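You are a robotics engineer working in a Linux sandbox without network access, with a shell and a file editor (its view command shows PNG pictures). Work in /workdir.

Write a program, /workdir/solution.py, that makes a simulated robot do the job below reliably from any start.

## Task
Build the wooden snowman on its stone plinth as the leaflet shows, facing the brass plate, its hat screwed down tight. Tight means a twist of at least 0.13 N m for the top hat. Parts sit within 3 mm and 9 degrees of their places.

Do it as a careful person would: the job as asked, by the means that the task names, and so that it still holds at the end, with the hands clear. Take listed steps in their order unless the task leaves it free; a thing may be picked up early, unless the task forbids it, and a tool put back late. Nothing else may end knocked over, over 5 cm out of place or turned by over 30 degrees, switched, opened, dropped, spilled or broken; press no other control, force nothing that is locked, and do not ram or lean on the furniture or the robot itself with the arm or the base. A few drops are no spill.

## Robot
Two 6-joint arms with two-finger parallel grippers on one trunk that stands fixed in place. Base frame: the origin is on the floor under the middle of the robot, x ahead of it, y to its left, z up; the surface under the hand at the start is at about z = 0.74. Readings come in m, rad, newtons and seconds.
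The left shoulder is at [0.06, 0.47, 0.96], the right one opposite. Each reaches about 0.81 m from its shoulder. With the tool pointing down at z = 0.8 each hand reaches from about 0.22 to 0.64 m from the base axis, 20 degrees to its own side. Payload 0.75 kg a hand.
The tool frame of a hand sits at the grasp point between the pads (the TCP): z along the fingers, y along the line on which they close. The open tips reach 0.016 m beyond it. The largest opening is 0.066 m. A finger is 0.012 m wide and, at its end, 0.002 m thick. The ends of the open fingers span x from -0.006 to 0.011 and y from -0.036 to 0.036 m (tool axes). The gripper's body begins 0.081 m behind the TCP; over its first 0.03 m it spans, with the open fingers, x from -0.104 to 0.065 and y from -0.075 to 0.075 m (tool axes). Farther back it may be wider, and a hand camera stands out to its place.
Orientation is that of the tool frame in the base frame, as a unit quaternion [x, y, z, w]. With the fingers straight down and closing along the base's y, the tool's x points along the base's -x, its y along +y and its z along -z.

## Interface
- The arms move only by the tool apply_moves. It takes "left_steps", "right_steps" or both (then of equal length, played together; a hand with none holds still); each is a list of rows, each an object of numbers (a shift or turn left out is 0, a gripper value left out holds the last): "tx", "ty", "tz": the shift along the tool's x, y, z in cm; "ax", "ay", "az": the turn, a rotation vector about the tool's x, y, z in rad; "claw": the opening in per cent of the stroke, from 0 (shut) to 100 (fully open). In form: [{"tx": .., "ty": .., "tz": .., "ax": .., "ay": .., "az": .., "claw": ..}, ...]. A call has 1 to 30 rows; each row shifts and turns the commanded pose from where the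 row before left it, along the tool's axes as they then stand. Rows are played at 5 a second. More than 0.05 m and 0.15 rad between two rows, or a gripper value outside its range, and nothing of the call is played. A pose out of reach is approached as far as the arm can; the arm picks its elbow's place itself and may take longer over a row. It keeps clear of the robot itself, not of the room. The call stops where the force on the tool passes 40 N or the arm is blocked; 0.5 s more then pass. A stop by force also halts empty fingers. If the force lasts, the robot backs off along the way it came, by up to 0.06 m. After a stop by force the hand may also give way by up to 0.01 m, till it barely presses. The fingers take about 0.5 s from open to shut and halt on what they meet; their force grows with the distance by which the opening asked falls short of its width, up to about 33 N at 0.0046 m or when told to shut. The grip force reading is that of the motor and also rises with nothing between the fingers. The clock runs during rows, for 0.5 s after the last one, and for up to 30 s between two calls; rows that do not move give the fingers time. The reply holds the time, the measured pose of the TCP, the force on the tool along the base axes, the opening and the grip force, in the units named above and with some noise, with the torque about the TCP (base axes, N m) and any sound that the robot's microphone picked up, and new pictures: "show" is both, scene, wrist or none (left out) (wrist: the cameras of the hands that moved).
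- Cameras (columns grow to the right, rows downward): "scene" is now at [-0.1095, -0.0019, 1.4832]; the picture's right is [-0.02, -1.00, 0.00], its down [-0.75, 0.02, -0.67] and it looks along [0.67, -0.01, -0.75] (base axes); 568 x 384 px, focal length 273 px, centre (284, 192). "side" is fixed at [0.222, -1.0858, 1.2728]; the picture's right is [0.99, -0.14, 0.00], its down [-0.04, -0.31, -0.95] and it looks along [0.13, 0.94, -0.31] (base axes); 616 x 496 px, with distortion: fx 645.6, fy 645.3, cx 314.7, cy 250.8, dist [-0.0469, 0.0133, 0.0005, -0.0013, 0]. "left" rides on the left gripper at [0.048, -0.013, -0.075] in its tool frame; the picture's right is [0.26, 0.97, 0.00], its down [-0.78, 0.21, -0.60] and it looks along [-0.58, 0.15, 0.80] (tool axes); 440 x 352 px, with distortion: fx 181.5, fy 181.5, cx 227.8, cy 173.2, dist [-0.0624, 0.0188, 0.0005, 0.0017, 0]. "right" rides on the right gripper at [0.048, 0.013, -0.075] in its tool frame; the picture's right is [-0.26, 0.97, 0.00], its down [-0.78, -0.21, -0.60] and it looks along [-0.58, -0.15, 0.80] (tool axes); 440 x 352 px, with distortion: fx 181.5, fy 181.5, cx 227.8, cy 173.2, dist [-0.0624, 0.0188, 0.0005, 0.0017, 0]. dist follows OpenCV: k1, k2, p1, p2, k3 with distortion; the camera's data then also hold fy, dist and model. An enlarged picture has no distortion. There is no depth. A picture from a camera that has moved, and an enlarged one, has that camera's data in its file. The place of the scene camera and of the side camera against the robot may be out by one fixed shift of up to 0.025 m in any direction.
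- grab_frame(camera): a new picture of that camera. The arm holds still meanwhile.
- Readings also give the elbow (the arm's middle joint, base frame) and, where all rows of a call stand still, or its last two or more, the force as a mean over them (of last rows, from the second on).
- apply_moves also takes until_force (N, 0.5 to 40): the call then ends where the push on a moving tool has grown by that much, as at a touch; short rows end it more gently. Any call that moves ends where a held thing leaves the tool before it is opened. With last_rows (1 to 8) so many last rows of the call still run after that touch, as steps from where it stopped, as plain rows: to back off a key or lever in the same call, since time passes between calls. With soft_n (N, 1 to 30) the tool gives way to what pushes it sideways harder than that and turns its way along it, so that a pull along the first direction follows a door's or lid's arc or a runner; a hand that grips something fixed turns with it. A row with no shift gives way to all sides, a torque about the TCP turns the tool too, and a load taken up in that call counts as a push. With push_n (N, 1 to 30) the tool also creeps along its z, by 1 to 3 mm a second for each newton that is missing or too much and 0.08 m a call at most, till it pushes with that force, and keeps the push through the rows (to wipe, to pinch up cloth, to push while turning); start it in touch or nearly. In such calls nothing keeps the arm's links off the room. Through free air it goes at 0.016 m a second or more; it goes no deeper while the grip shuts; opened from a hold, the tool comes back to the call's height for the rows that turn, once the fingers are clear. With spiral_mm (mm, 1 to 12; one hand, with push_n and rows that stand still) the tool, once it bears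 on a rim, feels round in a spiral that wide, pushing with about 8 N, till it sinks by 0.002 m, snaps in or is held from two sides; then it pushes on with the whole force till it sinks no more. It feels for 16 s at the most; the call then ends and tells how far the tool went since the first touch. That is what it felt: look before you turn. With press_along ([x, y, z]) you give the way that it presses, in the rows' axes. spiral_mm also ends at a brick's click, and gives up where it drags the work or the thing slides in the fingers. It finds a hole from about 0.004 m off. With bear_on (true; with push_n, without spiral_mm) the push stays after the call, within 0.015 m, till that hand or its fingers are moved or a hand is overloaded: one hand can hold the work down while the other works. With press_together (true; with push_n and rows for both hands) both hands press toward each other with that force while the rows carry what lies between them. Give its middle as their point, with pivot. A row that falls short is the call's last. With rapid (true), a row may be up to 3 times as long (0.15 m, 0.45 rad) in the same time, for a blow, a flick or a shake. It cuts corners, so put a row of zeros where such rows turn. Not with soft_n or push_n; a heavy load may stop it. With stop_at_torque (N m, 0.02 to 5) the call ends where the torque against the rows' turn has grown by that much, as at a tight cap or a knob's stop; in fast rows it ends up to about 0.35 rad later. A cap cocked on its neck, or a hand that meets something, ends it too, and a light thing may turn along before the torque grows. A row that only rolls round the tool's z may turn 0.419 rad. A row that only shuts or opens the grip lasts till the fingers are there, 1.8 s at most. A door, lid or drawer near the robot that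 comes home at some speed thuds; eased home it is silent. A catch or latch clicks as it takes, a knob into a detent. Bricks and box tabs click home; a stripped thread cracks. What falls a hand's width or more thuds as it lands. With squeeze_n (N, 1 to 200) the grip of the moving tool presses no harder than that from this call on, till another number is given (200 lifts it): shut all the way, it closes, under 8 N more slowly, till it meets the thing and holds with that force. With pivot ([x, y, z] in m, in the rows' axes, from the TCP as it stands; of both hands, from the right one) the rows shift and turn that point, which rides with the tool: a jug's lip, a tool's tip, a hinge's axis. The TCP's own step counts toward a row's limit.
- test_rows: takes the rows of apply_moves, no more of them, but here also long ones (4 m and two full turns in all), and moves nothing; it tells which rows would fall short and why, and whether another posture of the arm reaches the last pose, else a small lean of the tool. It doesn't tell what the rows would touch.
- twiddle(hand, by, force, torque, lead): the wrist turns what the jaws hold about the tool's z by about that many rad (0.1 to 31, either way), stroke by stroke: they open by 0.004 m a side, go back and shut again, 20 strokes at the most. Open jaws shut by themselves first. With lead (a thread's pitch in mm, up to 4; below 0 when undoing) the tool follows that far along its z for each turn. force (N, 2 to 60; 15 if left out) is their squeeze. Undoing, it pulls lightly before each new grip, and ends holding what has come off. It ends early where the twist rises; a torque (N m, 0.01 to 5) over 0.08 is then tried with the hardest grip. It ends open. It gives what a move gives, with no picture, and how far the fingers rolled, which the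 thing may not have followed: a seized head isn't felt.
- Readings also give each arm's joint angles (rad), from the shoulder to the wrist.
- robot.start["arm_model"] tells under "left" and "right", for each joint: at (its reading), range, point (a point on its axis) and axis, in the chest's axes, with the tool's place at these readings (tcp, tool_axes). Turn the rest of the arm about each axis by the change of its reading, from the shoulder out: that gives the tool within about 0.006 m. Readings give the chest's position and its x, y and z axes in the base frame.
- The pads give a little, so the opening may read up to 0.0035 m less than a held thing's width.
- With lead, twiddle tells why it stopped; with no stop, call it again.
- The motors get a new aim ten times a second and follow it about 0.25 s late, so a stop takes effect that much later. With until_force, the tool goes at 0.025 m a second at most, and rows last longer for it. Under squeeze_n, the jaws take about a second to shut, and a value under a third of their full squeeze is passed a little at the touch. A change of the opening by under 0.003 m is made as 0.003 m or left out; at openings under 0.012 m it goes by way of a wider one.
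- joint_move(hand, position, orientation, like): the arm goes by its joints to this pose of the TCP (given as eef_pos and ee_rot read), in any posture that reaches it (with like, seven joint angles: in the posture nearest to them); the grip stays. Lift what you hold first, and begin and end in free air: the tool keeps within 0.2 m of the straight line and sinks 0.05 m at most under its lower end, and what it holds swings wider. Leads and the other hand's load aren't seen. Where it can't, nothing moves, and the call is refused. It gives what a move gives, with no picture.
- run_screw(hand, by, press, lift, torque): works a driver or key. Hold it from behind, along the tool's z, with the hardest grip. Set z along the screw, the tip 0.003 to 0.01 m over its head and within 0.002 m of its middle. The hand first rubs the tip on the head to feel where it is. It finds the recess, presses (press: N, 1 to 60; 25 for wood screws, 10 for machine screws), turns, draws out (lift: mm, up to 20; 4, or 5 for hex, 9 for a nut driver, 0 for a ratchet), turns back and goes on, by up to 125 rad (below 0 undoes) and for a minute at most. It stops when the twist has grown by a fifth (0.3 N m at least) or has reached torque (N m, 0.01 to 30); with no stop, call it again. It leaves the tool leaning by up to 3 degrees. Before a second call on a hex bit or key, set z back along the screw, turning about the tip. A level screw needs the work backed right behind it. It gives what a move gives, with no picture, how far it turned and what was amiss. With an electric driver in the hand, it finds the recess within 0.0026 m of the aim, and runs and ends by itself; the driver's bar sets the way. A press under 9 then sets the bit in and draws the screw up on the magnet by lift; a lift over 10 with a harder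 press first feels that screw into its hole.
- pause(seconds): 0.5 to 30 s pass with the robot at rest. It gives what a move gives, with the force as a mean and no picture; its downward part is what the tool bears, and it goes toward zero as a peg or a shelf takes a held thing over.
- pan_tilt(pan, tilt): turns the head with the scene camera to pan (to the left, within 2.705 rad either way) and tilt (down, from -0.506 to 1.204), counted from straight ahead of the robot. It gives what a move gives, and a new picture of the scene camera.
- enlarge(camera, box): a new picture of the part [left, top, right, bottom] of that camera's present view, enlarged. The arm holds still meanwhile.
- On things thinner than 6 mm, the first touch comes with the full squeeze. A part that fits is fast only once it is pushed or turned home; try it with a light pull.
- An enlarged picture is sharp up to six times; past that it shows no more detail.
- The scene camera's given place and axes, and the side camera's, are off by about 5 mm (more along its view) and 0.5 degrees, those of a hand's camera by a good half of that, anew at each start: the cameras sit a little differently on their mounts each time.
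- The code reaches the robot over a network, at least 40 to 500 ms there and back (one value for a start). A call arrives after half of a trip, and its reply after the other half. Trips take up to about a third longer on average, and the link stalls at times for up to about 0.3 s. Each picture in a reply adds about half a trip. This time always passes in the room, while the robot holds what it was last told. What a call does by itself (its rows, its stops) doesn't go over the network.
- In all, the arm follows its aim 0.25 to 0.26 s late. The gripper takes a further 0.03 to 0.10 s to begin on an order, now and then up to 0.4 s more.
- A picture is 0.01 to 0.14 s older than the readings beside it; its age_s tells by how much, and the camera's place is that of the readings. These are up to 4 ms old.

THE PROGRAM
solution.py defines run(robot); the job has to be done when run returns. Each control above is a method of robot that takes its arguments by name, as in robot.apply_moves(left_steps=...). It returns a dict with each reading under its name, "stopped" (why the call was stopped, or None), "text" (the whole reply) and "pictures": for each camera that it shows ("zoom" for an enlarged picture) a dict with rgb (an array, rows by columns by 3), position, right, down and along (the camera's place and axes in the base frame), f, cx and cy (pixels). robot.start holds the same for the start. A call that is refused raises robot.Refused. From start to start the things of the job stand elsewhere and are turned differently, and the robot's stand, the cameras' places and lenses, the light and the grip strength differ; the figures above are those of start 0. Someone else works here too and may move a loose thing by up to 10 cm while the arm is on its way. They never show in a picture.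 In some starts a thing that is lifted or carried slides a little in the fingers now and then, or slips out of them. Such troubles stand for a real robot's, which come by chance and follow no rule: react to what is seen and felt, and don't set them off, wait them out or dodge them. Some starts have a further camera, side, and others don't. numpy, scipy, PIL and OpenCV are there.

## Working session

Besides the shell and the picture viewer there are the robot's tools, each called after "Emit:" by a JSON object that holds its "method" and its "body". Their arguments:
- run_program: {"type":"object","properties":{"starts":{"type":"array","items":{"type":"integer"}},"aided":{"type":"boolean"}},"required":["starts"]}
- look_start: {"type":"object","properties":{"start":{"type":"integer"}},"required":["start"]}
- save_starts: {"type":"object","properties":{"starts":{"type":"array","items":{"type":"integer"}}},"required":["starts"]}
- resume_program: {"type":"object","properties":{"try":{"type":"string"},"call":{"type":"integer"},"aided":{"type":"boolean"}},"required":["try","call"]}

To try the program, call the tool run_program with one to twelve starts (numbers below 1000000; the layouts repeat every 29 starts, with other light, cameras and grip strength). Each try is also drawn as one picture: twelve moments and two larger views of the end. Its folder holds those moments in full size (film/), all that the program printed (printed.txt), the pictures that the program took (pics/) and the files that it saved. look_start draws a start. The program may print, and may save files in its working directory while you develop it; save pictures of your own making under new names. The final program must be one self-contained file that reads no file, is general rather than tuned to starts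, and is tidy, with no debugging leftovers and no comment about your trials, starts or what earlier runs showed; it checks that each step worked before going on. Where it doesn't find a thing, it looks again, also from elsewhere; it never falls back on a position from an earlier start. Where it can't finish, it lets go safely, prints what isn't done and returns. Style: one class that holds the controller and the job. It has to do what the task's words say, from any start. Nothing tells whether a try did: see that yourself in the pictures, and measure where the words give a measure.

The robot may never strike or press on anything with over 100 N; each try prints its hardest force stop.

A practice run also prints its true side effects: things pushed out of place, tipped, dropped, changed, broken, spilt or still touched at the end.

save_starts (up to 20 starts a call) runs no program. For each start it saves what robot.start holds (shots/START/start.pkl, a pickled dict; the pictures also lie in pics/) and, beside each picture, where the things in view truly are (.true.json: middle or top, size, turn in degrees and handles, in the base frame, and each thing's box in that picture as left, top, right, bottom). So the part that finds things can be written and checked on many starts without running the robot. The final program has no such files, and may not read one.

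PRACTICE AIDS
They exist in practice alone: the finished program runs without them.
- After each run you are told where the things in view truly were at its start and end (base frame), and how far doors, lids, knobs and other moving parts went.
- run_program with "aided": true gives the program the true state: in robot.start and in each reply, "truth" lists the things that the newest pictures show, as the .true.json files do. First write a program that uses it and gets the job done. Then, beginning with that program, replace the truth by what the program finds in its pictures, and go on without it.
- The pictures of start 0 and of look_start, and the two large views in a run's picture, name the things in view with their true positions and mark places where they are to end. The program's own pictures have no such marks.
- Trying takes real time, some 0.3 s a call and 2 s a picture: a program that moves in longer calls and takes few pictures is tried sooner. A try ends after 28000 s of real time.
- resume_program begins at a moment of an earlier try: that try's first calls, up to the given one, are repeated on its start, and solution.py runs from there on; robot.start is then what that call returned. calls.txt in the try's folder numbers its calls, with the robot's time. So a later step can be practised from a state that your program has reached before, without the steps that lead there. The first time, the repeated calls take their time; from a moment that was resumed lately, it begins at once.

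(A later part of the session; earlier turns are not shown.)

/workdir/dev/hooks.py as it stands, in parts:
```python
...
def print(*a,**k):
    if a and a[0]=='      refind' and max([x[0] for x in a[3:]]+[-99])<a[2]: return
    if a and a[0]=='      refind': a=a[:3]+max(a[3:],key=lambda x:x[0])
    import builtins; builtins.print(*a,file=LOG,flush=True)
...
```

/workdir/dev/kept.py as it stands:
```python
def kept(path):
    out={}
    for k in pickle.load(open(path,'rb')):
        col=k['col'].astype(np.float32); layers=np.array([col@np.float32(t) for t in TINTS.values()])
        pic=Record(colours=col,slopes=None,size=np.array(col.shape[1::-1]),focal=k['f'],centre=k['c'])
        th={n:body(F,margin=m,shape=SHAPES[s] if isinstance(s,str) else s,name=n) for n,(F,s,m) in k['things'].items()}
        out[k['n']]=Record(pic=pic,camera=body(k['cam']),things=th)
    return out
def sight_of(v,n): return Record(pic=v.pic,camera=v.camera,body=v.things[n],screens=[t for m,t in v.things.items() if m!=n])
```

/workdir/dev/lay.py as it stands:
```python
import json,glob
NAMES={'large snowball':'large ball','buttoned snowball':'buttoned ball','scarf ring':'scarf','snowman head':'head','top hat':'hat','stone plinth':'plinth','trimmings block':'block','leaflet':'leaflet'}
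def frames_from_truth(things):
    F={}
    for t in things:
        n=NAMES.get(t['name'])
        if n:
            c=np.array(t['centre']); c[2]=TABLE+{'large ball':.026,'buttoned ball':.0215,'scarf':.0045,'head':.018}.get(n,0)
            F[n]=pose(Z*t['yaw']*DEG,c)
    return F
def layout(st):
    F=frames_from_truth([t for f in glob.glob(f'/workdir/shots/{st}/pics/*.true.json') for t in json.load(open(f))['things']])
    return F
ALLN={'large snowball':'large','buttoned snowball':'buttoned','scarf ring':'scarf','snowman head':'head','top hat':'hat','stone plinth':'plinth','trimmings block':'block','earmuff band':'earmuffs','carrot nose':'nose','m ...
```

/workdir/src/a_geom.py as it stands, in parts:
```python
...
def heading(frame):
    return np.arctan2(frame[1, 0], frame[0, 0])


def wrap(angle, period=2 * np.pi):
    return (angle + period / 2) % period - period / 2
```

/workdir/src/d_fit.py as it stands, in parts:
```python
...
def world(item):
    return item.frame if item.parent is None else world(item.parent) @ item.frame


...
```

Emit:
{"method": "run_program", "body": {"starts": [2,5,7,12]}}

```text
start 2: the program ran to its end; ended at 1258 s after 803 calls; force stops 0; side effects: none; picture: runs/035_start2/film.png
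truly, at the start (base frame, m): stone plinth middle [0.405, 0.121, 0.834], turned -94.0 degrees; large snowball middle [0.275, 0.191, 0.766], turned -101.0 degrees; buttoned snowball middle [0.369, 0.37, 0.762], turned 13.0 degrees; snowman head middle [0.474, 0.282, 0.758], turned 48.0 degrees; scarf ring middle [0.372, 0.294, 0.744], turned -160.0 degrees; earmuff band middle [0.362, -0.137, 0.783], turned -95.0 degrees; carrot nose middle [0.235, -0.092, 0.788], turned -95.0 degrees; mitten arm middle [0.314, -0.098, 0.784], turned -95.0 degrees; mitten arm middle [0.308, -0.168, 0.784], turned -95.0 degrees; toy broom middle [0.416, -0.108, 0.806], turned -95.0 degrees; tall fir tree middle [0.413, -0.177, 0.798], turned -95.0 degrees; top hat middle [0.54, 0.183, 0.756], turned -75.0 degrees; trimmings block middle [0.336, -0.135, 0.771], turned -95.0 degrees; leaflet middle [0.707, 0.136, 0.873], turned -92.0 degrees
truly, at the end (base frame, m): stone plinth middle [0.404, 0.121, 0.834], turned -94.0 degrees; large snowball middle [0.418, 0.12, 0.798], turned -95.0 degrees; buttoned snowball middle [0.418, 0.12, 0.845], turned -95.0 degrees; snowman head middle [0.418, 0.12, 0.894], turned -96.0 degrees; scarf ring middle [0.418, 0.12, 0.871], turned -6.0 degrees; earmuff band middle [0.418, 0.12, 0.9], turned -98.0 degrees; carrot nose middle [0.387, 0.123, 0.899], turned -114.0 degrees; mitten arm middle [0.422, 0.158, 0.866], turned -91.0 degrees; mitten arm middle [0.415, 0.082, 0.866], turned -103.0 degrees; toy broom middle [0.376, 0.189, 0.814], turned -152.0 degrees; tall fir tree middle [0.365, 0.056, 0.806], turned -45.0 degrees; top hat middle [0.418, 0.12, 0.932], turned -106.0 degrees; big white pom-pom middle [0.53, -0.457, 0.778], turned -90.0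 degrees; big green pom-pom middle [0.53, -0.523, 0.778], turned -90.0 degrees; big red pom-pom middle [0.595, -0.457, 0.778], turned -90.0 degrees; big white pom-pom middle [0.595, -0.523, 0.778], turned -90.0 degrees

start 5: the program ran to its end; ended at 1485 s after 824 calls; force stops 0; side effects: none; picture: runs/035_start5/film.png
truly, at the start (base frame, m): stone plinth middle [0.387, 0.125, 0.834], turned -82.0 degrees; large snowball middle [0.417, 0.283, 0.766], turned 93.0 degrees; buttoned snowball middle [0.265, 0.359, 0.762], turned -91.0 degrees; snowman head middle [0.532, 0.084, 0.758], turned 82.0 degrees; scarf ring middle [0.278, 0.287, 0.744], turned 105.0 degrees; earmuff band middle [0.363, -0.113, 0.783], turned -86.0 degrees; carrot nose middle [0.23, -0.088, 0.788], turned -86.0 degrees; mitten arm middle [0.309, -0.082, 0.784], turned -86.0 degrees; mitten arm middle [0.314, -0.152, 0.784], turned -86.0 degrees; toy broom middle [0.412, -0.075, 0.806], turned -86.0 degrees; tall fir tree middle [0.419, -0.144, 0.798], turned -86.0 degrees; top hat middle [0.58, 0.381, 0.756], turned -91.0 degrees; trimmings block middle [0.337, -0.115, 0.771], turned -86.0 degrees
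truly, at the end (base frame, m): stone plinth middle [0.305, 0.112, 0.834], turned -100.0 degrees; large snowball middle [0.319, 0.11, 0.798], turned 80.0 degrees; buttoned snowball middle [0.319, 0.11, 0.845], turned -101.0 degrees; snowman head middle [0.319, 0.11, 0.894], turned -102.0 degrees; scarf ring middle [0.319, 0.11, 0.871], turned -11.0 degrees; earmuff band middle [0.319, 0.11, 0.9], turned -103.0 degrees; carrot nose middle [0.288, 0.116, 0.899], turned 135.0 degrees; mitten arm middle [0.326, 0.147, 0.866], turned -98.0 degrees; mitten arm middle [0.312, 0.072, 0.866], turned -105.0 degrees; toy broom middle [0.108, 0.172, 0.052], turned -56.0 degrees; tall fir tree middle [0.26, 0.051, 0.806], turned -174.0 degrees; top hat middle [0.319, 0.11, 0.932], turned 122.0 degrees; big white pom-pom middle [0.53, -0.457, 0.778], turned -90.0 degrees; big green pom-pom middle [0.53, -0.523, 0.778], turned -90.0 degrees; big red pom-pom middle [0.595, -0.457, 0.778], turned -90.0 degrees; big white pom-pom middle [0.595, -0.523, 0.778], turned -90.0 degrees

start 7: the program ran to its end; ended at 411 s after 264 calls; force stops 8, the hardest at 40 N; side effects: snow head is still touched; picture: runs/035_start7/film.png
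truly, at the start (base frame, m): stone plinth middle [0.423, 0.073, 0.834], turned -85.0 degrees; large snowball middle [0.334, 0.248, 0.766], turned 17.0 degrees; buttoned snowball middle [0.506, 0.253, 0.762], turned 26.0 degrees; snowman head middle [0.562, 0.14, 0.758], turned 57.0 degrees; scarf ring middle [0.515, 0.345, 0.744], turned -85.0 degrees; earmuff band middle [0.464, -0.185, 0.783], turned -75.0 degrees; carrot nose middle [0.329, -0.185, 0.788], turned -75.0 degrees; mitten arm middle [0.406, -0.164, 0.784], turned -75.0 degrees; mitten arm middle [0.424, -0.232, 0.784], turned -75.0 degrees; toy broom middle [0.506, -0.139, 0.806], turned -75.0 degrees; tall fir tree middle [0.526, -0.205, 0.798], turned -75.0 degrees; top hat middle [0.578, 0.02, 0.756], turned 125.0 degrees; trimmings block middle [0.439, -0.192, 0.771], turned -75.0 degrees; leaflet middle [0.758, 0.104, 0.873], turned -89.0 degrees
truly, at the end (base frame, m): stone plinth middle [0.423, 0.073, 0.834], turned -85.0 degrees; large snowball middle [0.436, 0.074, 0.798], turned 5.0 degrees; buttoned snowball middle [0.437, 0.074, 0.846], turned -85.0 degrees; snowman head middle [0.437, 0.076, 0.952], turned -85.0 degrees; scarf ring middle [0.437, 0.074, 0.872], turned -176.0 degrees; earmuff band middle [0.464, -0.185, 0.783], turned -75.0 degrees; carrot nose middle [0.329, -0.185, 0.788], turned -75.0 degrees; mitten arm middle [0.406, -0.164, 0.784], turned -75.0 degrees; mitten arm middle [0.424, -0.232, 0.784], turned -75.0 degrees; toy broom middle [0.506, -0.139, 0.806], turned -75.0 degrees; tall fir tree middle [0.526, -0.205, 0.798], turned -75.0 degrees; top hat middle [0.578, 0.02, 0.756], turned 125.0 degrees; trimmings block middle [0.439, -0.192, 0.771], turned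 -75.0 degrees; leaflet middle [0.758, 0.104, 0.873], turned -89.0 degrees; big white pom-pom middle [0.58, -0.507, 0.778], turned -90.0 degrees; big green pom-pom middle [0.58, -0.573, 0.778], turned -90.0 degrees

start 12: the program ran to its end; ended at 687 s after 436 calls; force stops 0; side effects: snow earmuffs is still touched; picture: runs/035_start12/film.png
truly, at the start (base frame, m): stone plinth middle [0.371, 0.11, 0.834], turned -5.0 degrees; large snowball middle [0.327, 0.265, 0.766], turned -44.0 degrees; buttoned snowball middle [0.427, 0.328, 0.762], turned 64.0 degrees; snowman head middle [0.548, 0.11, 0.758], turned -66.0 degrees; scarf ring middle [0.512, 0.33, 0.744], turned -143.0 degrees; earmuff band middle [0.376, -0.07, 0.783], turned -88.0 degrees; carrot nose middle [0.244, -0.04, 0.788], turned -88.0 degrees; mitten arm middle [0.324, -0.037, 0.784], turned -88.0 degrees; mitten arm middle [0.327, -0.107, 0.784], turned -88.0 degrees; toy broom middle [0.426, -0.033, 0.806], turned -88.0 degrees; tall fir tree middle [0.431, -0.102, 0.798], turned -88.0 degrees; top hat middle [0.535, 0.237, 0.756], turned 113.0 degrees; trimmings block middle [0.35, -0.071, 0.771], turned -88.0 degrees; big white pom-pom middle [0.53, -0.457, 0.778], turned -90.0 degrees; big red pom-pom middle [0.595, -0.457, 0.778], turned -90.0 degrees; leaflet middle [0.72, 0.106, 0.873], turned -97.0 degrees
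truly, at the end (base frame, m): stone plinth middle [0.371, 0.11, 0.834], turned -5.0 degrees; large snowball middle [0.372, 0.124, 0.798], turned 85.0 degrees; buttoned snowball middle [0.372, 0.124, 0.846], turned -5.0 degrees; snowman head middle [0.372, 0.124, 0.894], turned -5.0 degrees; scarf ring middle [0.372, 0.124, 0.871], turned -95.0 degrees; earmuff band middle [0.381, 0.124, 0.966], turned 173.0 degrees; carrot nose middle [0.37, 0.093, 0.899], turned -5.0 degrees; mitten arm middle [0.334, 0.127, 0.866], turned 0.0 degrees; mitten arm middle [0.411, 0.121, 0.866], turned -13.0 degrees; toy broom middle [0.424, -0.033, 0.806], turned -88.0 degrees; tall fir tree middle [0.43, -0.102, 0.798], turned -88.0 degrees; top hat middle [0.535, 0.237, 0.756], turned 113.0 degrees; trimmings block middle [0.349, -0.07, 0.771], turned -88.0 degrees; leaflet middle [0.72, 0.106, 0.873], turned -97.0 degrees; big white pom-pom middle [0.53, -0.457, 0.778], turned -90.0 degrees; big green pom-pom middle [0.53, -0.523, 0.778], turned -90.0 degrees
```

```bash
cd /workdir; for s in 2 5 7 12; do echo "#### $s"; grep -v -e '^  \[' -e 'joints off' runs/035_start$s/log.txt | grep -e '=====' -e 'afresh' -e 'END' -e 'DROPPED' -e 'Error' -e 'MEND' -e 'Trouble' -e PLAN -e REPLY| cut -c1-150; done
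```

```text
#### 2
===== large ball c 29 t 
PLAN large ball 2.6324806391280755 left 50.00000000000001 0.058
===== buttoned ball c 77 t 
PLAN buttoned ball 0.5127178552878466 left 30.000000000000004 0.049
===== scarf c 113 t 
PLAN scarf 0.8277432363812994 left 10.000000000000012 0.0378
===== head c 150 t 
PLAN head 0.02040816326530612 left 19.999999999999993 0.042
===== nose c 185 t 
PLAN nose 4.377575918361768 right 90.00000000000001 0.012400000000000001
===== left arm c 231 t 
PLAN left arm 0.45124595707074566 right 30.000000000000004 0.014
===== right arm c 281 t 
PLAN right arm 0.31095064358286667 left 30.000000000000004 0.014
===== earmuffs c 325 t 
PLAN earmuffs 2.485101739028558 right 50.00000000000001 0.02
===== hat c 374 t 
PLAN hat 0.6289718658795005 left 14.999999999999996 0.0305
===== tree c 564 t 
PLAN tree 0.14856446681836924 right 40.000000000000014 0.0232
===== broom c 620 t 
PLAN broom 0.7807818910589487 left 40.000000000000014 0.012400000000000001
Starting afresh: no clear way for the left arm.
===== left arm c 704 t 
===== left arm c 726 t 
===== right arm c 750 t 
===== right arm c 774 t 
END 1092.0261812210083 ['left arm'] True
#### 5
Starting afresh: the plinth is not where it was.
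===== large ball c 43 t 
PLAN large ball 2.5825091882263767 left 50.00000000000001 0.058
MEND [0. 0. 0.]
MEND [0. 0. 0.]
===== buttoned ball c 101 t 
PLAN buttoned ball 0.5127178552878466 left 30.000000000000004 0.049
===== scarf c 136 t 
PLAN scarf 0.915734450225779 left 10.000000000000012 0.0378
===== head c 171 t 
PLAN head 0.8840575689847265 left 19.999999999999993 0.042
===== nose c 204 t 
PLAN nose 4.376213921918246 right 90.00000000000001 0.012400000000000001
===== left arm c 254 t 
PLAN left arm 0.06983599935193992 right 19.999999999999993 0.014
===== right arm c 303 t 
PLAN right arm 0.27528934913703135 left 30.000000000000004 0.014
===== earmuffs c 355 t 
PLAN earmuffs 2.248036532923828 right 40.000000000000014 0.02
Starting afresh: the earmuffs sticks in the block.
===== hat c 423 t 
PLAN hat 0.4255201792348049 left 4.999999999999992 0.0305
===== tree c 564 t 
PLAN tree 0.29920753078359846 right 30.000000000000004 0.0232
===== broom c 622 t 
PLAN broom 0.4227438808395377 left 40.000000000000014 0.012400000000000001
PLAN broom 0.08163265306122448 left 50.00000000000001 0.012400000000000001
  REPLY 717 apply_moves time: 1292.3 | left_eef_pos: [0.2931, 0.1914, 0.8352] | left_ee_rot: [0.747, 0.488, -0.375, 0.252] | left_force: [-3.0, 1.9, 1
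Starting afresh: the left arm was stopped: stopped in row 3 (left hand): the held thing left the tool; the commanded pose is now the measured one.
Starting afresh: the broom is not where it was.
===== left arm c 777 t 
===== right arm c 803 t 
END 1250.4234132766724 ['scarf'] True
#### 7
===== large ball c 33 t 
PLAN large ball 2.5825108564089514 left 50.00000000000001 0.058
Starting afresh: the plinth is not where it was.
===== buttoned ball c 99 t 
PLAN buttoned ball 0.6356879762649547 left 30.000000000000004 0.049
MEND [-0. -0.  0.]
===== scarf c 153 t 
PLAN scarf 1.3066166032127753 left 10.000000000000012 0.0378
===== head c 194 t 
PLAN head 2.3621873405922846 left 19.999999999999993 0.042
  REPLY 215 apply_moves time: 349.4 | left_eef_pos: [0.4383, 0.0767, 0.958] | left_ee_rot: [0.943, 0.289, -0.161, 0.041] | left_force: [-2.0, 2.4, -0.
Starting afresh: the left arm was stopped: stopped in row 2 (left hand): the force on the tool passed its limit at 40 N (the readings are from after t
  REPLY 219 apply_moves time: 354.4 | left_eef_pos: [0.4415, 0.0863, 0.9803] | left_ee_rot: [0.934, 0.32, -0.153, 0.04] | left_force: [-20.7, 15.7, -5
Starting afresh: the left arm was stopped: stopped in row 4 (left hand): the force on the tool passed its limit at 40 N (the readings are from after t
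  REPLY 220 apply_moves time: 356.1 | left_eef_pos: [0.4467, 0.0967, 0.9895] | left_ee_rot: [0.922, 0.357, -0.146, 0.041] | left_force: [-27.2, 20.3, 
Starting afresh: the left arm was stopped: stopped in row 4 (left hand): the force on the tool passed its limit at 40 N (the readings are from after t
  REPLY 221 apply_moves time: 357.7 | left_eef_pos: [0.4515, 0.109, 1.0021] | left_ee_rot: [0.905, 0.399, -0.139, 0.044] | left_force: [-24.3, 18.0, -
Starting afresh: the left arm was stopped: stopped in row 4 (left hand): the force on the tool passed its limit at 40 N (the readings are from after t
  REPLY 241 apply_moves time: 381.9 | left_eef_pos: [0.4386, 0.0779, 0.9558] | left_ee_rot: [0.943, 0.289, -0.161, 0.043] | left_force: [-22.0, 17.3, 
Starting afresh: the left arm was stopped: stopped in row 2 (left hand): the force on the tool passed its limit at 40 N (the readings are from after t
  REPLY 245 apply_moves time: 387.1 | left_eef_pos: [0.4435, 0.0868, 0.9799] | left_ee_rot: [0.933, 0.322, -0.154, 0.049] | left_force: [-28.1, 21.9, 
Starting afresh: the left arm was stopped: stopped in row 4 (left hand): the force on the tool passed its limit at 40 N (the readings are from after t
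  REPLY 246 apply_moves time: 388.6 | left_eef_pos: [0.4502, 0.1011, 0.9921] | left_ee_rot: [0.915, 0.372, -0.145, 0.05] | left_force: [-26.7, 20.6, -
Starting afresh: the left arm was stopped: stopped in row 4 (left hand): the force on the tool passed its limit at 40 N (the readings are from after t
  REPLY 264 apply_moves time: 411.2 | left_eef_pos: [0.4386, 0.0784, 0.958] | left_ee_rot: [0.943, 0.29, -0.159, 0.044] | left_force: [-13.8, 10.3, -4
Starting afresh: the left arm was stopped: stopped in row 2 (left hand): the force on the tool passed its limit at 40 N (the readings are from after t
    print('=====',name,'c',s.robot.n,'t',round(s.robot.last['time']) if 'time' in s.robot.last else ''); Builder.mount(s,name)
    raise Trouble(failures[-1] if failures else 'the work does not get on')
<run_path>.Trouble: the left arm was stopped: stopped in row 2 (left hand): the force on the tool passed its limit at 40 N (the readings are from afte
END 303.34409761428833 ['head', 'nose', 'left arm', 'right arm', 'earmuffs', 'hat', 'tree', 'broom'] False
#### 12
===== large ball c 29 t 
PLAN large ball 2.6324859327390504 left 50.00000000000001 0.058
===== buttoned ball c 74 t 
PLAN buttoned ball 0.5127178552878466 left 30.000000000000004 0.049
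===== scarf c 112 t 
PLAN scarf 0.5104081632653212 left 0.0 0.0378
===== head c 147 t 
PLAN head 0.3115556814638522 left 19.999999999999993 0.042
===== nose c 178 t 
PLAN nose 4.558104059759666 left 90.00000000000001 0.012400000000000001
MEND [-0.  0. -0.]
===== left arm c 245 t 
PLAN left arm 3.6789928361065054 left 40.000000000000014 0.014
PLAN left arm 2.1809636950594444 left 40.000000000000014 0.014
===== right arm c 340 t 
PLAN right arm 0.8225756273161666 right 30.000000000000004 0.014
===== earmuffs c 384 t 
PLAN earmuffs 2.0723947405132686 left 30.000000000000004 0.057
Starting afresh: the earmuffs is not where it was.
Starting afresh: the earmuffs is not where it was.
Starting afresh: the earmuffs is not where it was.
Starting afresh: the earmuffs is not where it was.
Starting afresh: the earmuffs is not where it was.
Starting afresh: the earmuffs is not where it was.
Starting afresh: the earmuffs is not where it was.
Starting afresh: the earmuffs is not where it was.
    print('=====',name,'c',s.robot.n,'t',round(s.robot.last['time']) if 'time' in s.robot.last else ''); Builder.mount(s,name)
    raise Trouble(failures[-1] if failures else 'the work does not get on')
<run_path>.Trouble: the earmuffs is not where it was
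END 523.9201521873474 ['earmuffs', 'hat', 'tree', 'broom'] False
```

```bash
cd /workdir; grep -v -e 'joints off' runs/035_start2/log.txt | sed -n '/===== left arm c 231/,/===== earmuffs/p' | cut -c1-170 | grep -v '^  \[' ; echo ......; grep -v -e 'joints off' runs/035_start2/log.txt | sed -n '/===== broom/,$p' | cut -c1-170 | grep -v '^  \['
```

```text
===== left arm c 231 t 
inspect left arm [-0.   -0.09 -0.22 -0.35 -0.12  0.01] 2.0897541168424474
PLAN left arm 0.45124595707074566 right 30.000000000000004 0.014
approach [ 0.54  0.01 -0.31  0.42 -0.49  1.64]
take off 1 [ 0.11 -0.07 -0.35] [ 0.31 -0.89  0.28]
width 0.0139 0.014
draw 0.004 [-0.28 -0.41  0.   -0.02  0.02  3.73] [ 0.   -0.   -0.11  0.21  0.27 -0.  ]
draw 0.007734582655123164 [-0.2  -0.41  0.19 -0.02  0.01  7.59] [ 0.   -0.   -0.12  0.09  0.42 -0.  ]
      refind left arm 101.9 103.5 [-0.23  0.48 -0.53 -0.24  0.11]
in hand [-0.88 -0.17 -0.11  0.32 -0.27 -0.15] 0.0132
PLACE 0 0 0.4581405183832675
steer 17.0 [-0.08 -0.07  0.35  0.9   0.26 16.44] [0. 0.] 0.4
steer 16.0 [-0.13 -0.04  0.16  0.12  0.15 14.91] [0. 0.] 0.3
steer 10.0 [-0.16 -0.04  0.05  0.34  0.04 10.48] [0. 0.] 0.2
steer 7.0 [-0.24  0.02  0.18  0.04  0.17  7.51] [0. 0.] 0.1
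steer -0.2 [ 0.05  0.05  0.17  0.03 -0.04  0.4 ] [0. 0.] -0.1
left [ 0.59  0.72  0.02  0.04 -0.02  2.33]
MISFIT left arm [ 0.96  0.56  0.02 -0.75  0.    2.52]
approach [0.76 0.31 0.06 1.24 2.46 0.11]
take off 1 [ 0.54 -0.2   0.11] [-0.43 -0.02 -0.13]
width 0.0141 0.014
      refind left arm 76.2 80.4 [-0.14  0.67 -0.4  -0.24 -0.28]
steer -1.0 [-1.09  1.08 -0.55 -0.34 -0.12  0.07] [0. 0.] 0.7
left [-0.75  1.58 -0.47  0.08  0.02  1.67]
MISFIT left arm [-2.11  1.96  0.46 -0.61  0.46  1.76]
===== right arm c 281 t 
inspect right arm [ 0.02 -0.09 -0.61 -0.4   0.45  0.01] 2.348565414400094
PLAN right arm 0.31095064358286667 left 30.000000000000004 0.014
approach [ 0.09  0.05  0.18 -1.07  0.54 -2.61]
take off 1 [ 0.23  0.   -0.23] [-0.33  0.3  -0.34]
width 0.0136 0.014
      refind right arm 59.1 63.9 [ 0.11  0.69  0.04  0.23 -0.42]
draw 0.004000000000000111 [-1.18  0.92 -0.2   0.02  0.49  3.57] [-0.    0.    0.09 -0.26 -0.05 -0.  ]
draw 0.007570034419382973 [-0.13 -0.1  -0.31 -0.01  0.    7.06] [-0.    0.    0.07 -0.13 -0.01 -0.  ]
      refind right arm 105.1 106.1 [-0.05  0.73 -0.55 -0.05 -0.05]
in hand [-1.23  1.5  -0.13 -0.98 -0.03  0.03] 0.013
PLACE 0 0 0.0
steer 17.0 [ 0.77 -0.29  0.22  1.01  0.31 17.91] [0. 0.] 0.9
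steer 16.0 [ 0.17  0.18  0.08 -0.3  -0.75 16.34] [0. 0.] 0.6
steer 15.5 [ 0.05 -0.16 -0.24  0.87 -0.31 15.78] [0. 0.] 0.5
steer 15.0 [ 0.06 -0.13 -0.09  0.02  0.25 14.41] [0. 0.] 0.4
steer 10.0 [ 0.09 -0.31  0.21  0.72 -0.26 10.52] [0. 0.] 0.2
steer 7.0 [ 0.24 -0.02  0.25 -0.02  0.13  7.33] [0. 0.] -0.1
steer -0.2 [ 0.18 -0.14  0.06  0.01 -0.    0.3 ] [0. 0.] 0.0
left [-0.11 -0.38 -0.18 -0.01  0.02 -1.23]
MISFIT right arm [-0.11 -0.21 -0.42  0.48  0.05 -0.56]
===== earmuffs c 325 t 
......
===== broom c 620 t 
inspect broom [ 0.04  0.09  0.17 -0.31 -0.21  0.03] 3.665123552341068
PLAN broom 0.7807818910589487 left 40.000000000000014 0.012400000000000001
approach [ 0.06 -0.11 -0.52 -3.21 -0.78 -1.72]
take off 1 [-0.1  -0.03  0.11] [-0.64  0.2  -0.34]
width 0.0136 0.012400000000000001
draw 0.004 [ 0.   -0.12  0.05 -0.02  0.01  3.4 ] [ 0.   -0.   -0.06 -0.25  0.3  -0.02]
draw 0.007403820477086539 [ 0.2  -0.03  0.16  0.01 -0.01  6.82] [ 0.   -0.   -0.01 -0.1  -0.   -0.  ]
draw 0.01082265653320513 [ 0.43 -0.01 -0.05  0.01 -0.01 10.89] [-0.    0.    0.07 -0.05  0.22 -0.01]
draw 0.014890154213280767 [ 0.19 -0.09 -0.03  0.01 -0.   14.11] [-0.    0.01  0.15 -0.11  0.11 -0.01]
in hand [ 0.23 -0.08  0.16 -0.78 -0.82  1.04] 0.0128
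PLACE 0 20 0.003886571088017698
Starting afresh: no clear way for the left arm.
PLACE 0 20 0.0027403265122625886
steer 22.0 [ 0.13  0.04 -0.02 -0.4   0.53 21.73] [0. 0.] -94.6
steer 21.0 [ 0.14  0.1   0.04 -0.67  0.12 20.34] [0. 0.] -94.6
steer 20.5 [-0.31 -0.04 -0.09  0.69 -0.97 20.22] [0. 0.] -94.6
      refind broom 65.6 65.8 [ 0.43 -0.28  0.43  0.68 -0.02]
steer 20.0 [ 0.6  -0.19  0.08  0.45  0.86 19.86] [0. 0.] -94.6
steer 20.0 [-0.01 -0.12  0.07  0.83 -0.29 19.45] [0. 0.] -94.6
steer 20.0 [ 0.03 -0.11  0.08  0.63  0.12 19.68] [0. 0.] -94.5
steer 15.0 [ 0.03 -0.06 -0.22  0.44  0.16 15.73] [0. 0.] -94.6
steer 12.0 [-0.02 -0.1  -0.22  0.47  0.19 12.75] [0. 0.] -94.6
steer 5.5 [ 0.06 -0.15  0.04 -0.01  0.    6.41] [0. 0.] -94.6
steer -0.6 [ 0.11 -0.54  0.29 -0.03  0.01  2.53] [0. 0.] -94.7
steer -1.0 [ 0.32 -0.32 -0.04 -0.02  0.01  2.83] [0. 0.] -94.6
      refind broom 47.8 59.4 [-1.55  0.75 -0.02  0.06  3.5 ]
steer -3.0 [-1.26  0.75 -0.18 -0.03  0.03  1.83] [0. 0.] -94.6
      refind broom 47.9 62.7 [-1.02  0.44  0.03  0.02  4.64]
steer -5.0 [-1.01  0.36 -0.05  0.03  0.02  1.66] [0. 0.] -94.6
      refind broom 48.5 63.2 [-1.23  0.42  0.11  0.05  5.95]
steer -7.0 [-1.16 -0.14 -0.03  0.02  0.08  1.5 ] [0. 0.] -94.7
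      refind nose -3.3 1.2 [-0.13  1.37  0.27  0.03 -0.07]
      refind broom 45.4 59.3 [-0.84  0.24  0.09  0.09  9.62]
steer -9.0 [-0.93 -0.05 -0.07  0.03  0.11  1.34] [0. 0.] -94.7
      refind broom 26.3 48.0 [-0.43 -0.31  0.22 -0.07  9.98]
steer -11.0 [-0.72 -1.14 -0.25  0.03 -0.    0.99] [0. 0.] -94.8
left [-0.5  -0.77 -0.53 -0.    0.01  1.73]
MISFIT broom [-0.5  -0.77 -0.   -0.    0.01  1.73]
inspect left arm [-0.02 -0.03 10.96  0.23  0.11  0.24] 1.0836201001677381
MISFIT left arm [-0.79  3.59 10.09 -0.5  -0.01  0.83]
===== left arm c 704 t 
MISFIT left arm [-0.79  3.59 10.09 -0.5  -0.01  0.83]
approach [ 0.06  0.04  0.17  0.86 -0.13  1.13]
take off 1 [-0.3   0.21 -0.31] [ 0.07  0.43 -0.32]
width 0.0139 0.014
steer -1.0 [-0.14  0.1   0.24 -0.01 -0.    2.01] [0. 0.] 0.7
      refind left arm -3.4 51.1 [-1.73 -1.83 -0.1  -0.27  1.51]
steer -3.0 [-2.43 -1.59 -0.13 -0.08 -0.18  1.22] [0. 0.] 0.1
      refind left arm -11.1 45.2 [ 1.17 -0.11  0.03  0.22  4.59]
steer -5.0 [ 0.89 -0.04  0.26  0.04  0.25  0.5 ] [0. 0.] 0.0
left [ 0.06  0.46  0.4   0.02  0.   -1.58]
MISFIT left arm [ 0.25  0.56  0.77 -0.35 -0.02 -1.47]
      refind left arm 2.1 44.1 [-0.12  1.95  0.11 -0.02  0.53]
inspect left arm [ 0.31  2.3  -6.65  0.12 -0.03  0.78] 1.0181564843538837
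MISFIT left arm [ 0.48  2.88 -5.86 -0.21 -0.07 -0.69]
===== left arm c 726 t 
MISFIT left arm [ 0.48  2.88 -5.86 -0.21 -0.07 -0.69]
approach [ 0.11  0.75 -0.03  0.85  0.28  0.64]
take off 1 [-0.23  0.11 -0.22] [ 0.24 -0.18  0.64]
width 0.0136 0.014
steer -1.0 [ 0.12 -0.08  0.05 -0.   -0.01  0.29] [0. 0.] -0.6
      refind left arm 4.1 89.1 [ 0.31  2.53  0.17 -0.01 -1.71]
left [-0.07  2.39 -3.67  0.17  0.01 -0.16]
MISFIT left arm [ 0.51  2.34 -3.52 -0.17 -0.02  0.01]
inspect left arm [ 0.01  0.43  0.98 -0.02  0.1   0.4 ] 0.9706454469473083
MISFIT left arm [ 0.55  2.76 -2.54 -0.15 -0.    0.45]
inspect right arm [ -0.09  -0.21 -10.29  -0.16  -0.25   0.14] 0.9134556003701709
MISFIT right arm [ -0.26  -3.23 -10.76   0.02   0.35   0.67]
===== right arm c 750 t 
MISFIT right arm [ -0.26  -3.23 -10.76   0.02   0.35   0.67]
approach [ 0.07  0.22 -0.11  0.05  0.26  2.19]
take off 2 [-0.13  0.1   0.02] [ 0.8   0.55 -0.17]
width 0.0136 0.014
steer -1.0 [ 0.01 -0.1   0.03 -0.   -0.01  0.93] [0. 0.] -1.2
      refind right arm 65.5 66.5 [-0.31 -0.53 -0.02 -0.32  0.49]
steer -3.0 [-1.76 -0.87 -0.21 -0.06 -0.11  1.19] [0. 0.] -1.0
      refind right arm -4.0 55.3 [-2.41  0.92 -0.04 -0.27  0.5 ]
steer -5.0 [-2.93  0.58 -0.52 -0.06 -0.16  0.48] [0. 0.] -1.1
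left [-0.8  -0.31 -1.24 -0.01  0.05 -2.46]
MISFIT right arm [-2.36 -0.22 -2.57  0.12  0.4  -1.99]
      refind right arm -1.2 24.3 [ 0.37 -2.41 -0.28  0.01  0.21]
inspect right arm [ 0.32 -2.78 -2.56 -0.27  0.02  1.01] 1.001314728491698
MISFIT right arm [-2.11 -3.06 -5.08 -0.06  0.36 -1.15]
===== right arm c 774 t 
MISFIT right arm [-2.11 -3.06 -5.08 -0.06  0.36 -1.15]
approach [-0.04  0.07 -0.29  0.41 -1.83  2.01]
      refind right arm 12.1 41.3 [-0.24  1.81  0.27 -0.03  0.24]
take off 1 [-0.13  0.08 -0.07] [0.39 0.26 0.19]
width 0.0136 0.014
      refind right arm 63.3 65.0 [-0.59 -0.2   0.   -0.43  0.18]
steer -1.0 [-2.04  0.03 -0.13  0.01 -0.28  1.33] [0. 0.] -2.2
      refind right arm 52.8 54.9 [-0.58  0.87  0.25 -0.23 -1.05]
steer -3.0 [-0.97  0.9   0.05  0.24 -0.12 -0.12] [0. 0.] -3.7
steer -1.0 [-0.09  0.11 -0.02  0.01 -0.01 -0.04] [0. 0.] -4.9
steer -1.0 [ 0.09  0.06  0.16 -0.01  0.02  0.22] [0. 0.] -5.2
steer -1.0 [ 0.05  0.01  0.12 -0.01  0.02 -0.43] [0. 0.] -6.2
      refind right arm -22.1 90.1 [ 3.63 -1.58  0.16 -0.49  1.46]
      refind earmuffs 2.7 3.3 [-0.24 -0.57  0.19 -0.09 -0.34]
left [ 4.02 -1.51  6.71  0.19 -0.52 -1.38]
MISFIT right arm [-0.65 -1.28  3.65  0.24  0.43 -0.63]
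inspect right arm [ 0.14 -1.77 -1.9  -0.16  0.02  1.71] 0.9376191896707666
MISFIT right arm [-0.37 -3.05  1.79  0.11  0.46  0.95]
MISFIT large ball [ 0.2  -0.18 -0.09 -0.09 -0.18  0.34]
MISFIT buttoned ball [ 0.41 -0.14 -5.57 -0.68  0.16  0.41]
MISFIT scarf [-0.06  0.33 -0.53 -0.07  0.07  0.39]
MISFIT head [-0.17 -0.68 -1.12  0.15  0.09  0.45]
MISFIT nose [ 1.63  3.33  0.   -0.77  0.    0.22]
MISFIT left arm [ 5.07  2.75 -4.98 -0.54 -0.87 -0.13]
MISFIT right arm [-0.37 -3.05  1.79  0.11  0.46  0.95]
MISFIT earmuffs [-0.18 -0.74 -3.91  0.59 -0.15  0.59]
MISFIT hat [ 0.08 -0.14 -0.   -0.1   0.2   0.65]
MISFIT tree [ 0.19 -0.01  0.    0.06 -0.03  1.  ]
MISFIT broom [-2.09 -0.28 -0.    0.18  0.01  1.48]
END 1092.0261812210083 ['left arm'] True
```

View /workdir/runs/035_start2/film.png

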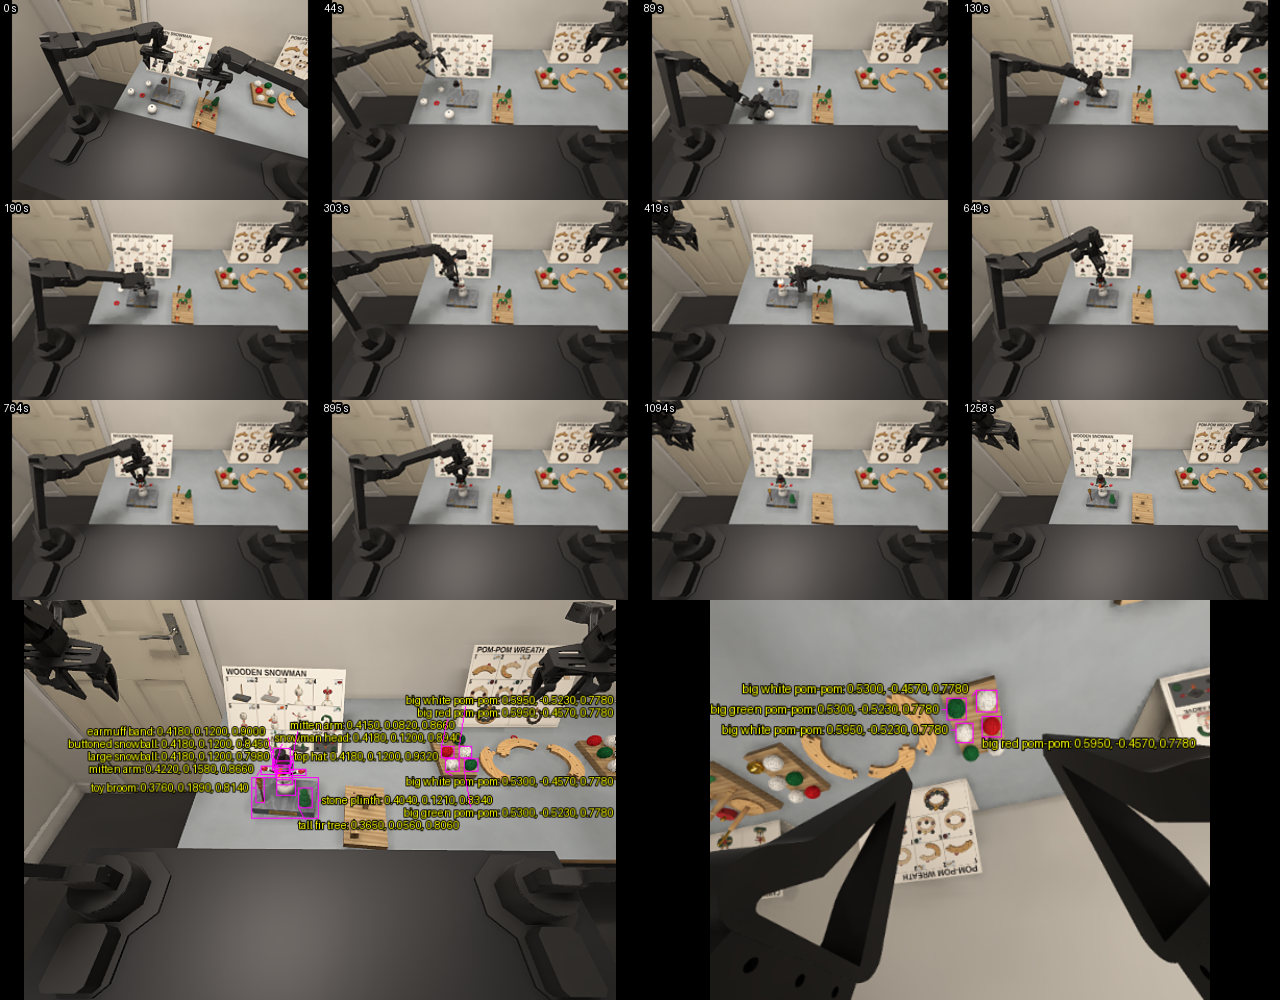

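```bash
cd /workdir; for s in 5 12; do echo "### $s"; grep -e 'MISFIT.*arm' -e '^left' -e 'inspect.*arm' -e '=====' runs/035_start$s/log.txt | cut -c1-120; done; ls runs/035_start12; cat runs/035_start12/*.json 2>/dev/null | head -c 1500
```

```text
### 5
===== large ball c 43 t 
left [ 0.11 -0.04 -0.26 -0.11  0.07  0.2 ]
===== buttoned ball c 101 t 
left [-0.1   0.07  0.21  0.06  0.1   0.2 ]
===== scarf c 136 t 
left [-0.04 -0.1  -0.24  0.06 -0.02  1.23]
===== head c 171 t 
left [ 0.15  0.11  0.32 -0.   -0.03  1.08]
===== nose c 204 t 
left [ 0.08  1.18  0.02  0.12 -0.01  0.47]
===== left arm c 254 t 
inspect left arm [-0.   -0.12 -0.07  0.04 -0.02  0.03] 2.27304025708208
left [ 0.12  1.88 -0.93  0.1  -0.01  0.15]
MISFIT left arm [-1.87  1.89  0.27 -0.63  0.65  0.69]
===== right arm c 303 t 
inspect right arm [ 0.03  0.02 -0.04  0.95  0.12 -0.  ] 1.2760991007195968
left [-1.11 -1.74 -2.25 -0.07  0.05 -0.58]
MISFIT right arm [-0.53 -1.63 -1.93  0.59 -0.13 -0.38]
===== earmuffs c 355 t 
inspect earmuffs [-0.01  0.   -0.    0.04 -0.08  0.  ] 0.7531362846763877
left [ 0.01 -0.02 -0.08 -0.02  0.1   0.89]
MISFIT earmuffs [ 0.01 -0.02 -0.08 -0.02  0.1   0.89]
===== hat c 423 t 
left [-0.11  0.21  0.16  0.12  0.12  4.25]
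===== tree c 564 t 
left [-0.03 -0.65  0.15  0.07  0.02  0.81]
===== broom c 622 t 
left [-0.02  0.29 -0.05 -0.01  0.01 -8.06]
inspect left arm [ 0.7   0.15 -6.96  0.15 -0.16  0.17] 0.9389076831872354
MISFIT left arm [ -0.07   3.51 -12.04  -0.54  -0.27   0.96]
===== left arm c 777 t 
MISFIT left arm [ -0.07   3.51 -12.04  -0.54  -0.27   0.96]
left [ 0.39  1.57  0.04  0.05 -0.01 -0.54]
MISFIT left arm [ 0.56  1.73  0.9  -0.29 -0.03 -0.22]
inspect left arm [-0.92  0.86 -2.78  0.24 -0.04  0.99] 0.9987351722207761
MISFIT left arm [-0.33  2.6  -1.91 -0.09  0.05  0.64]
inspect right arm [ 0.03 -0.51 -7.6  -0.17 -0.08  0.25] 1.01117476640339
MISFIT right arm [  1.04  -3.16 -11.39   0.3   -0.12   0.71]
===== right arm c 803 t 
MISFIT right arm [  1.04  -3.16 -11.39   0.3   -0.12   0.71]
left [-0.55 -3.5   1.18  0.21 -0.07  0.93]
MISFIT right arm [-0.31 -3.22  0.65  0.66 -0.11  1.17]
inspect right arm [-0.15 -0.08  1.03 -0.2  -0.19  0.23] 1.1142068902765885
MISFIT right arm [-0.63 -3.29  1.59  0.6  -0.12  1.13]
MISFIT left arm [ 0.17  2.38 -2.19 -0.26 -0.11  0.48]
MISFIT right arm [-0.63 -3.29  1.59  0.6  -0.12  1.13]
MISFIT earmuffs [-0.14 -0.07 -2.55 -0.09  0.11  0.79]
### 12
===== large ball c 29 t 
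left [-0.06 -0.11 -0.25 -0.07  0.07  0.4 ]
===== buttoned ball c 74 t 
left [ 0.23  0.05  0.35  0.07 -0.2   0.47]
===== scarf c 112 t 
left [ 0.01 -0.13  0.59  0.01 -0.06 -0.32]
===== head c 147 t 
left [-0.25  0.16 -0.08 -0.03  0.02  0.54]
===== nose c 178 t 
left [-0.27  1.    0.89  0.09  0.02  1.42]
===== left arm c 245 t 
inspect left arm [ 0.07 -0.21 -0.06  0.    0.12  0.08] 1.979477039323559
left [-0.03  0.21  0.01  0.01  0.01  0.45]
inspect left arm [-0.03  0.02  0.13 -0.    0.05 -0.01] 1.286231680966184
left [-0.27  3.47 -1.14 -0.04 -0.35  0.32]
MISFIT left arm [-0.04  3.51 -0.92 -0.28 -0.42  0.73]
===== right arm c 340 t 
inspect right arm [-0.01  0.    0.07  0.31 -0.26  0.  ] 1.7838178907614843
left [ 0.32 -2.56 -0.1  -0.07 -0.    1.28]
MISFIT right arm [ 0.32 -2.59 -0.11  0.31  0.17  1.31]
===== earmuffs c 384 t 
inspect earmuffs [-0.07  0.02 -0.25  0.06  0.44 -0.05] 0.766767047261862
    print('=====',name,'c',s.robot.n,'t',round(s.robot.last['time']) if 'time' in s.robot.last else ''); Builder.mount(s
MISFIT left arm [-0.5   3.18 -1.   -0.52  0.06  1.06]
MISFIT right arm [ 0.01 -2.63 -0.29  0.34  0.18  1.16]
MISFIT earmuffs [ 5.96  0.5   2.09 -0.84 -1.55 69.33]
calls.txt
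film
film.png
log.txt
ov
pics
printed.txt
solution.py
state_buttoned_ball_c112.pkl
state_head_c178.pkl
state_large_ball_c74.pkl
state_left_arm_c340.pkl
state_nose_c245.pkl
state_prep_c29.pkl
state_right_arm_c384.pkl
state_scarf_c147.pkl
state_trouble_c409.pkl
state_trouble_c411.pkl
state_trouble_c413.pkl
state_trouble_c415.pkl
state_trouble_c417.pkl
state_trouble_c419.pkl
state_trouble_c422.pkl
```

```bash
cd /workdir; cat load.py; cat > t21.py <<'E'
exec(open('load.py').read())
import pickle,glob,sys
for run,st in (('035_start2','broom'),('035_start5','broom'),('035_start12','right_arm')):
    s=pickle.load(open(glob.glob(f'runs/{run}/state_{st}_*.pkl')[0],'rb'))
    for n in ('plinth','nose','left arm','right arm'):
        w=world(s['things'][n]); q=Rotation.from_matrix(w[:3,:3]).as_quat()
        print(run,n,round(np.degrees(wrap(2*np.arctan2(q[2],q[3]))),1),round(np.degrees(heading(w)),1), round(np.degrees(np.arctan2(-w[0,1],w[1,1])),1))
E
python3 t21.py
```

```text
import glob
exec(compile(''.join(open(f).read() for f in sorted(glob.glob('/workdir/src/*.py'))),'src','exec'))
for f in ('/workdir/dev/tools.py','/workdir/dev/lay.py','/workdir/dev/kept.py'): exec(compile(open(f).read(),f,'exec'))
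035_start2 plinth -94.8 -94.8 -94.8
035_start2 nose -167.7 -112.4 178.0
035_start2 left arm -94.9 -96.7 -94.2
035_start2 right arm -95.1 -94.7 -95.3
035_start5 plinth -99.7 -99.7 -99.7
035_start5 nose 170.3 172.7 170.0
035_start5 left arm -104.5 -110.9 -101.6
035_start5 right arm -102.9 -107.7 -100.7
035_start12 plinth -5.1 -5.1 -5.1
035_start12 nose -4.9 -5.6 1.4
035_start12 left arm -5.6 -7.3 -4.9
035_start12 right arm -5.0 -5.3 -4.8
```

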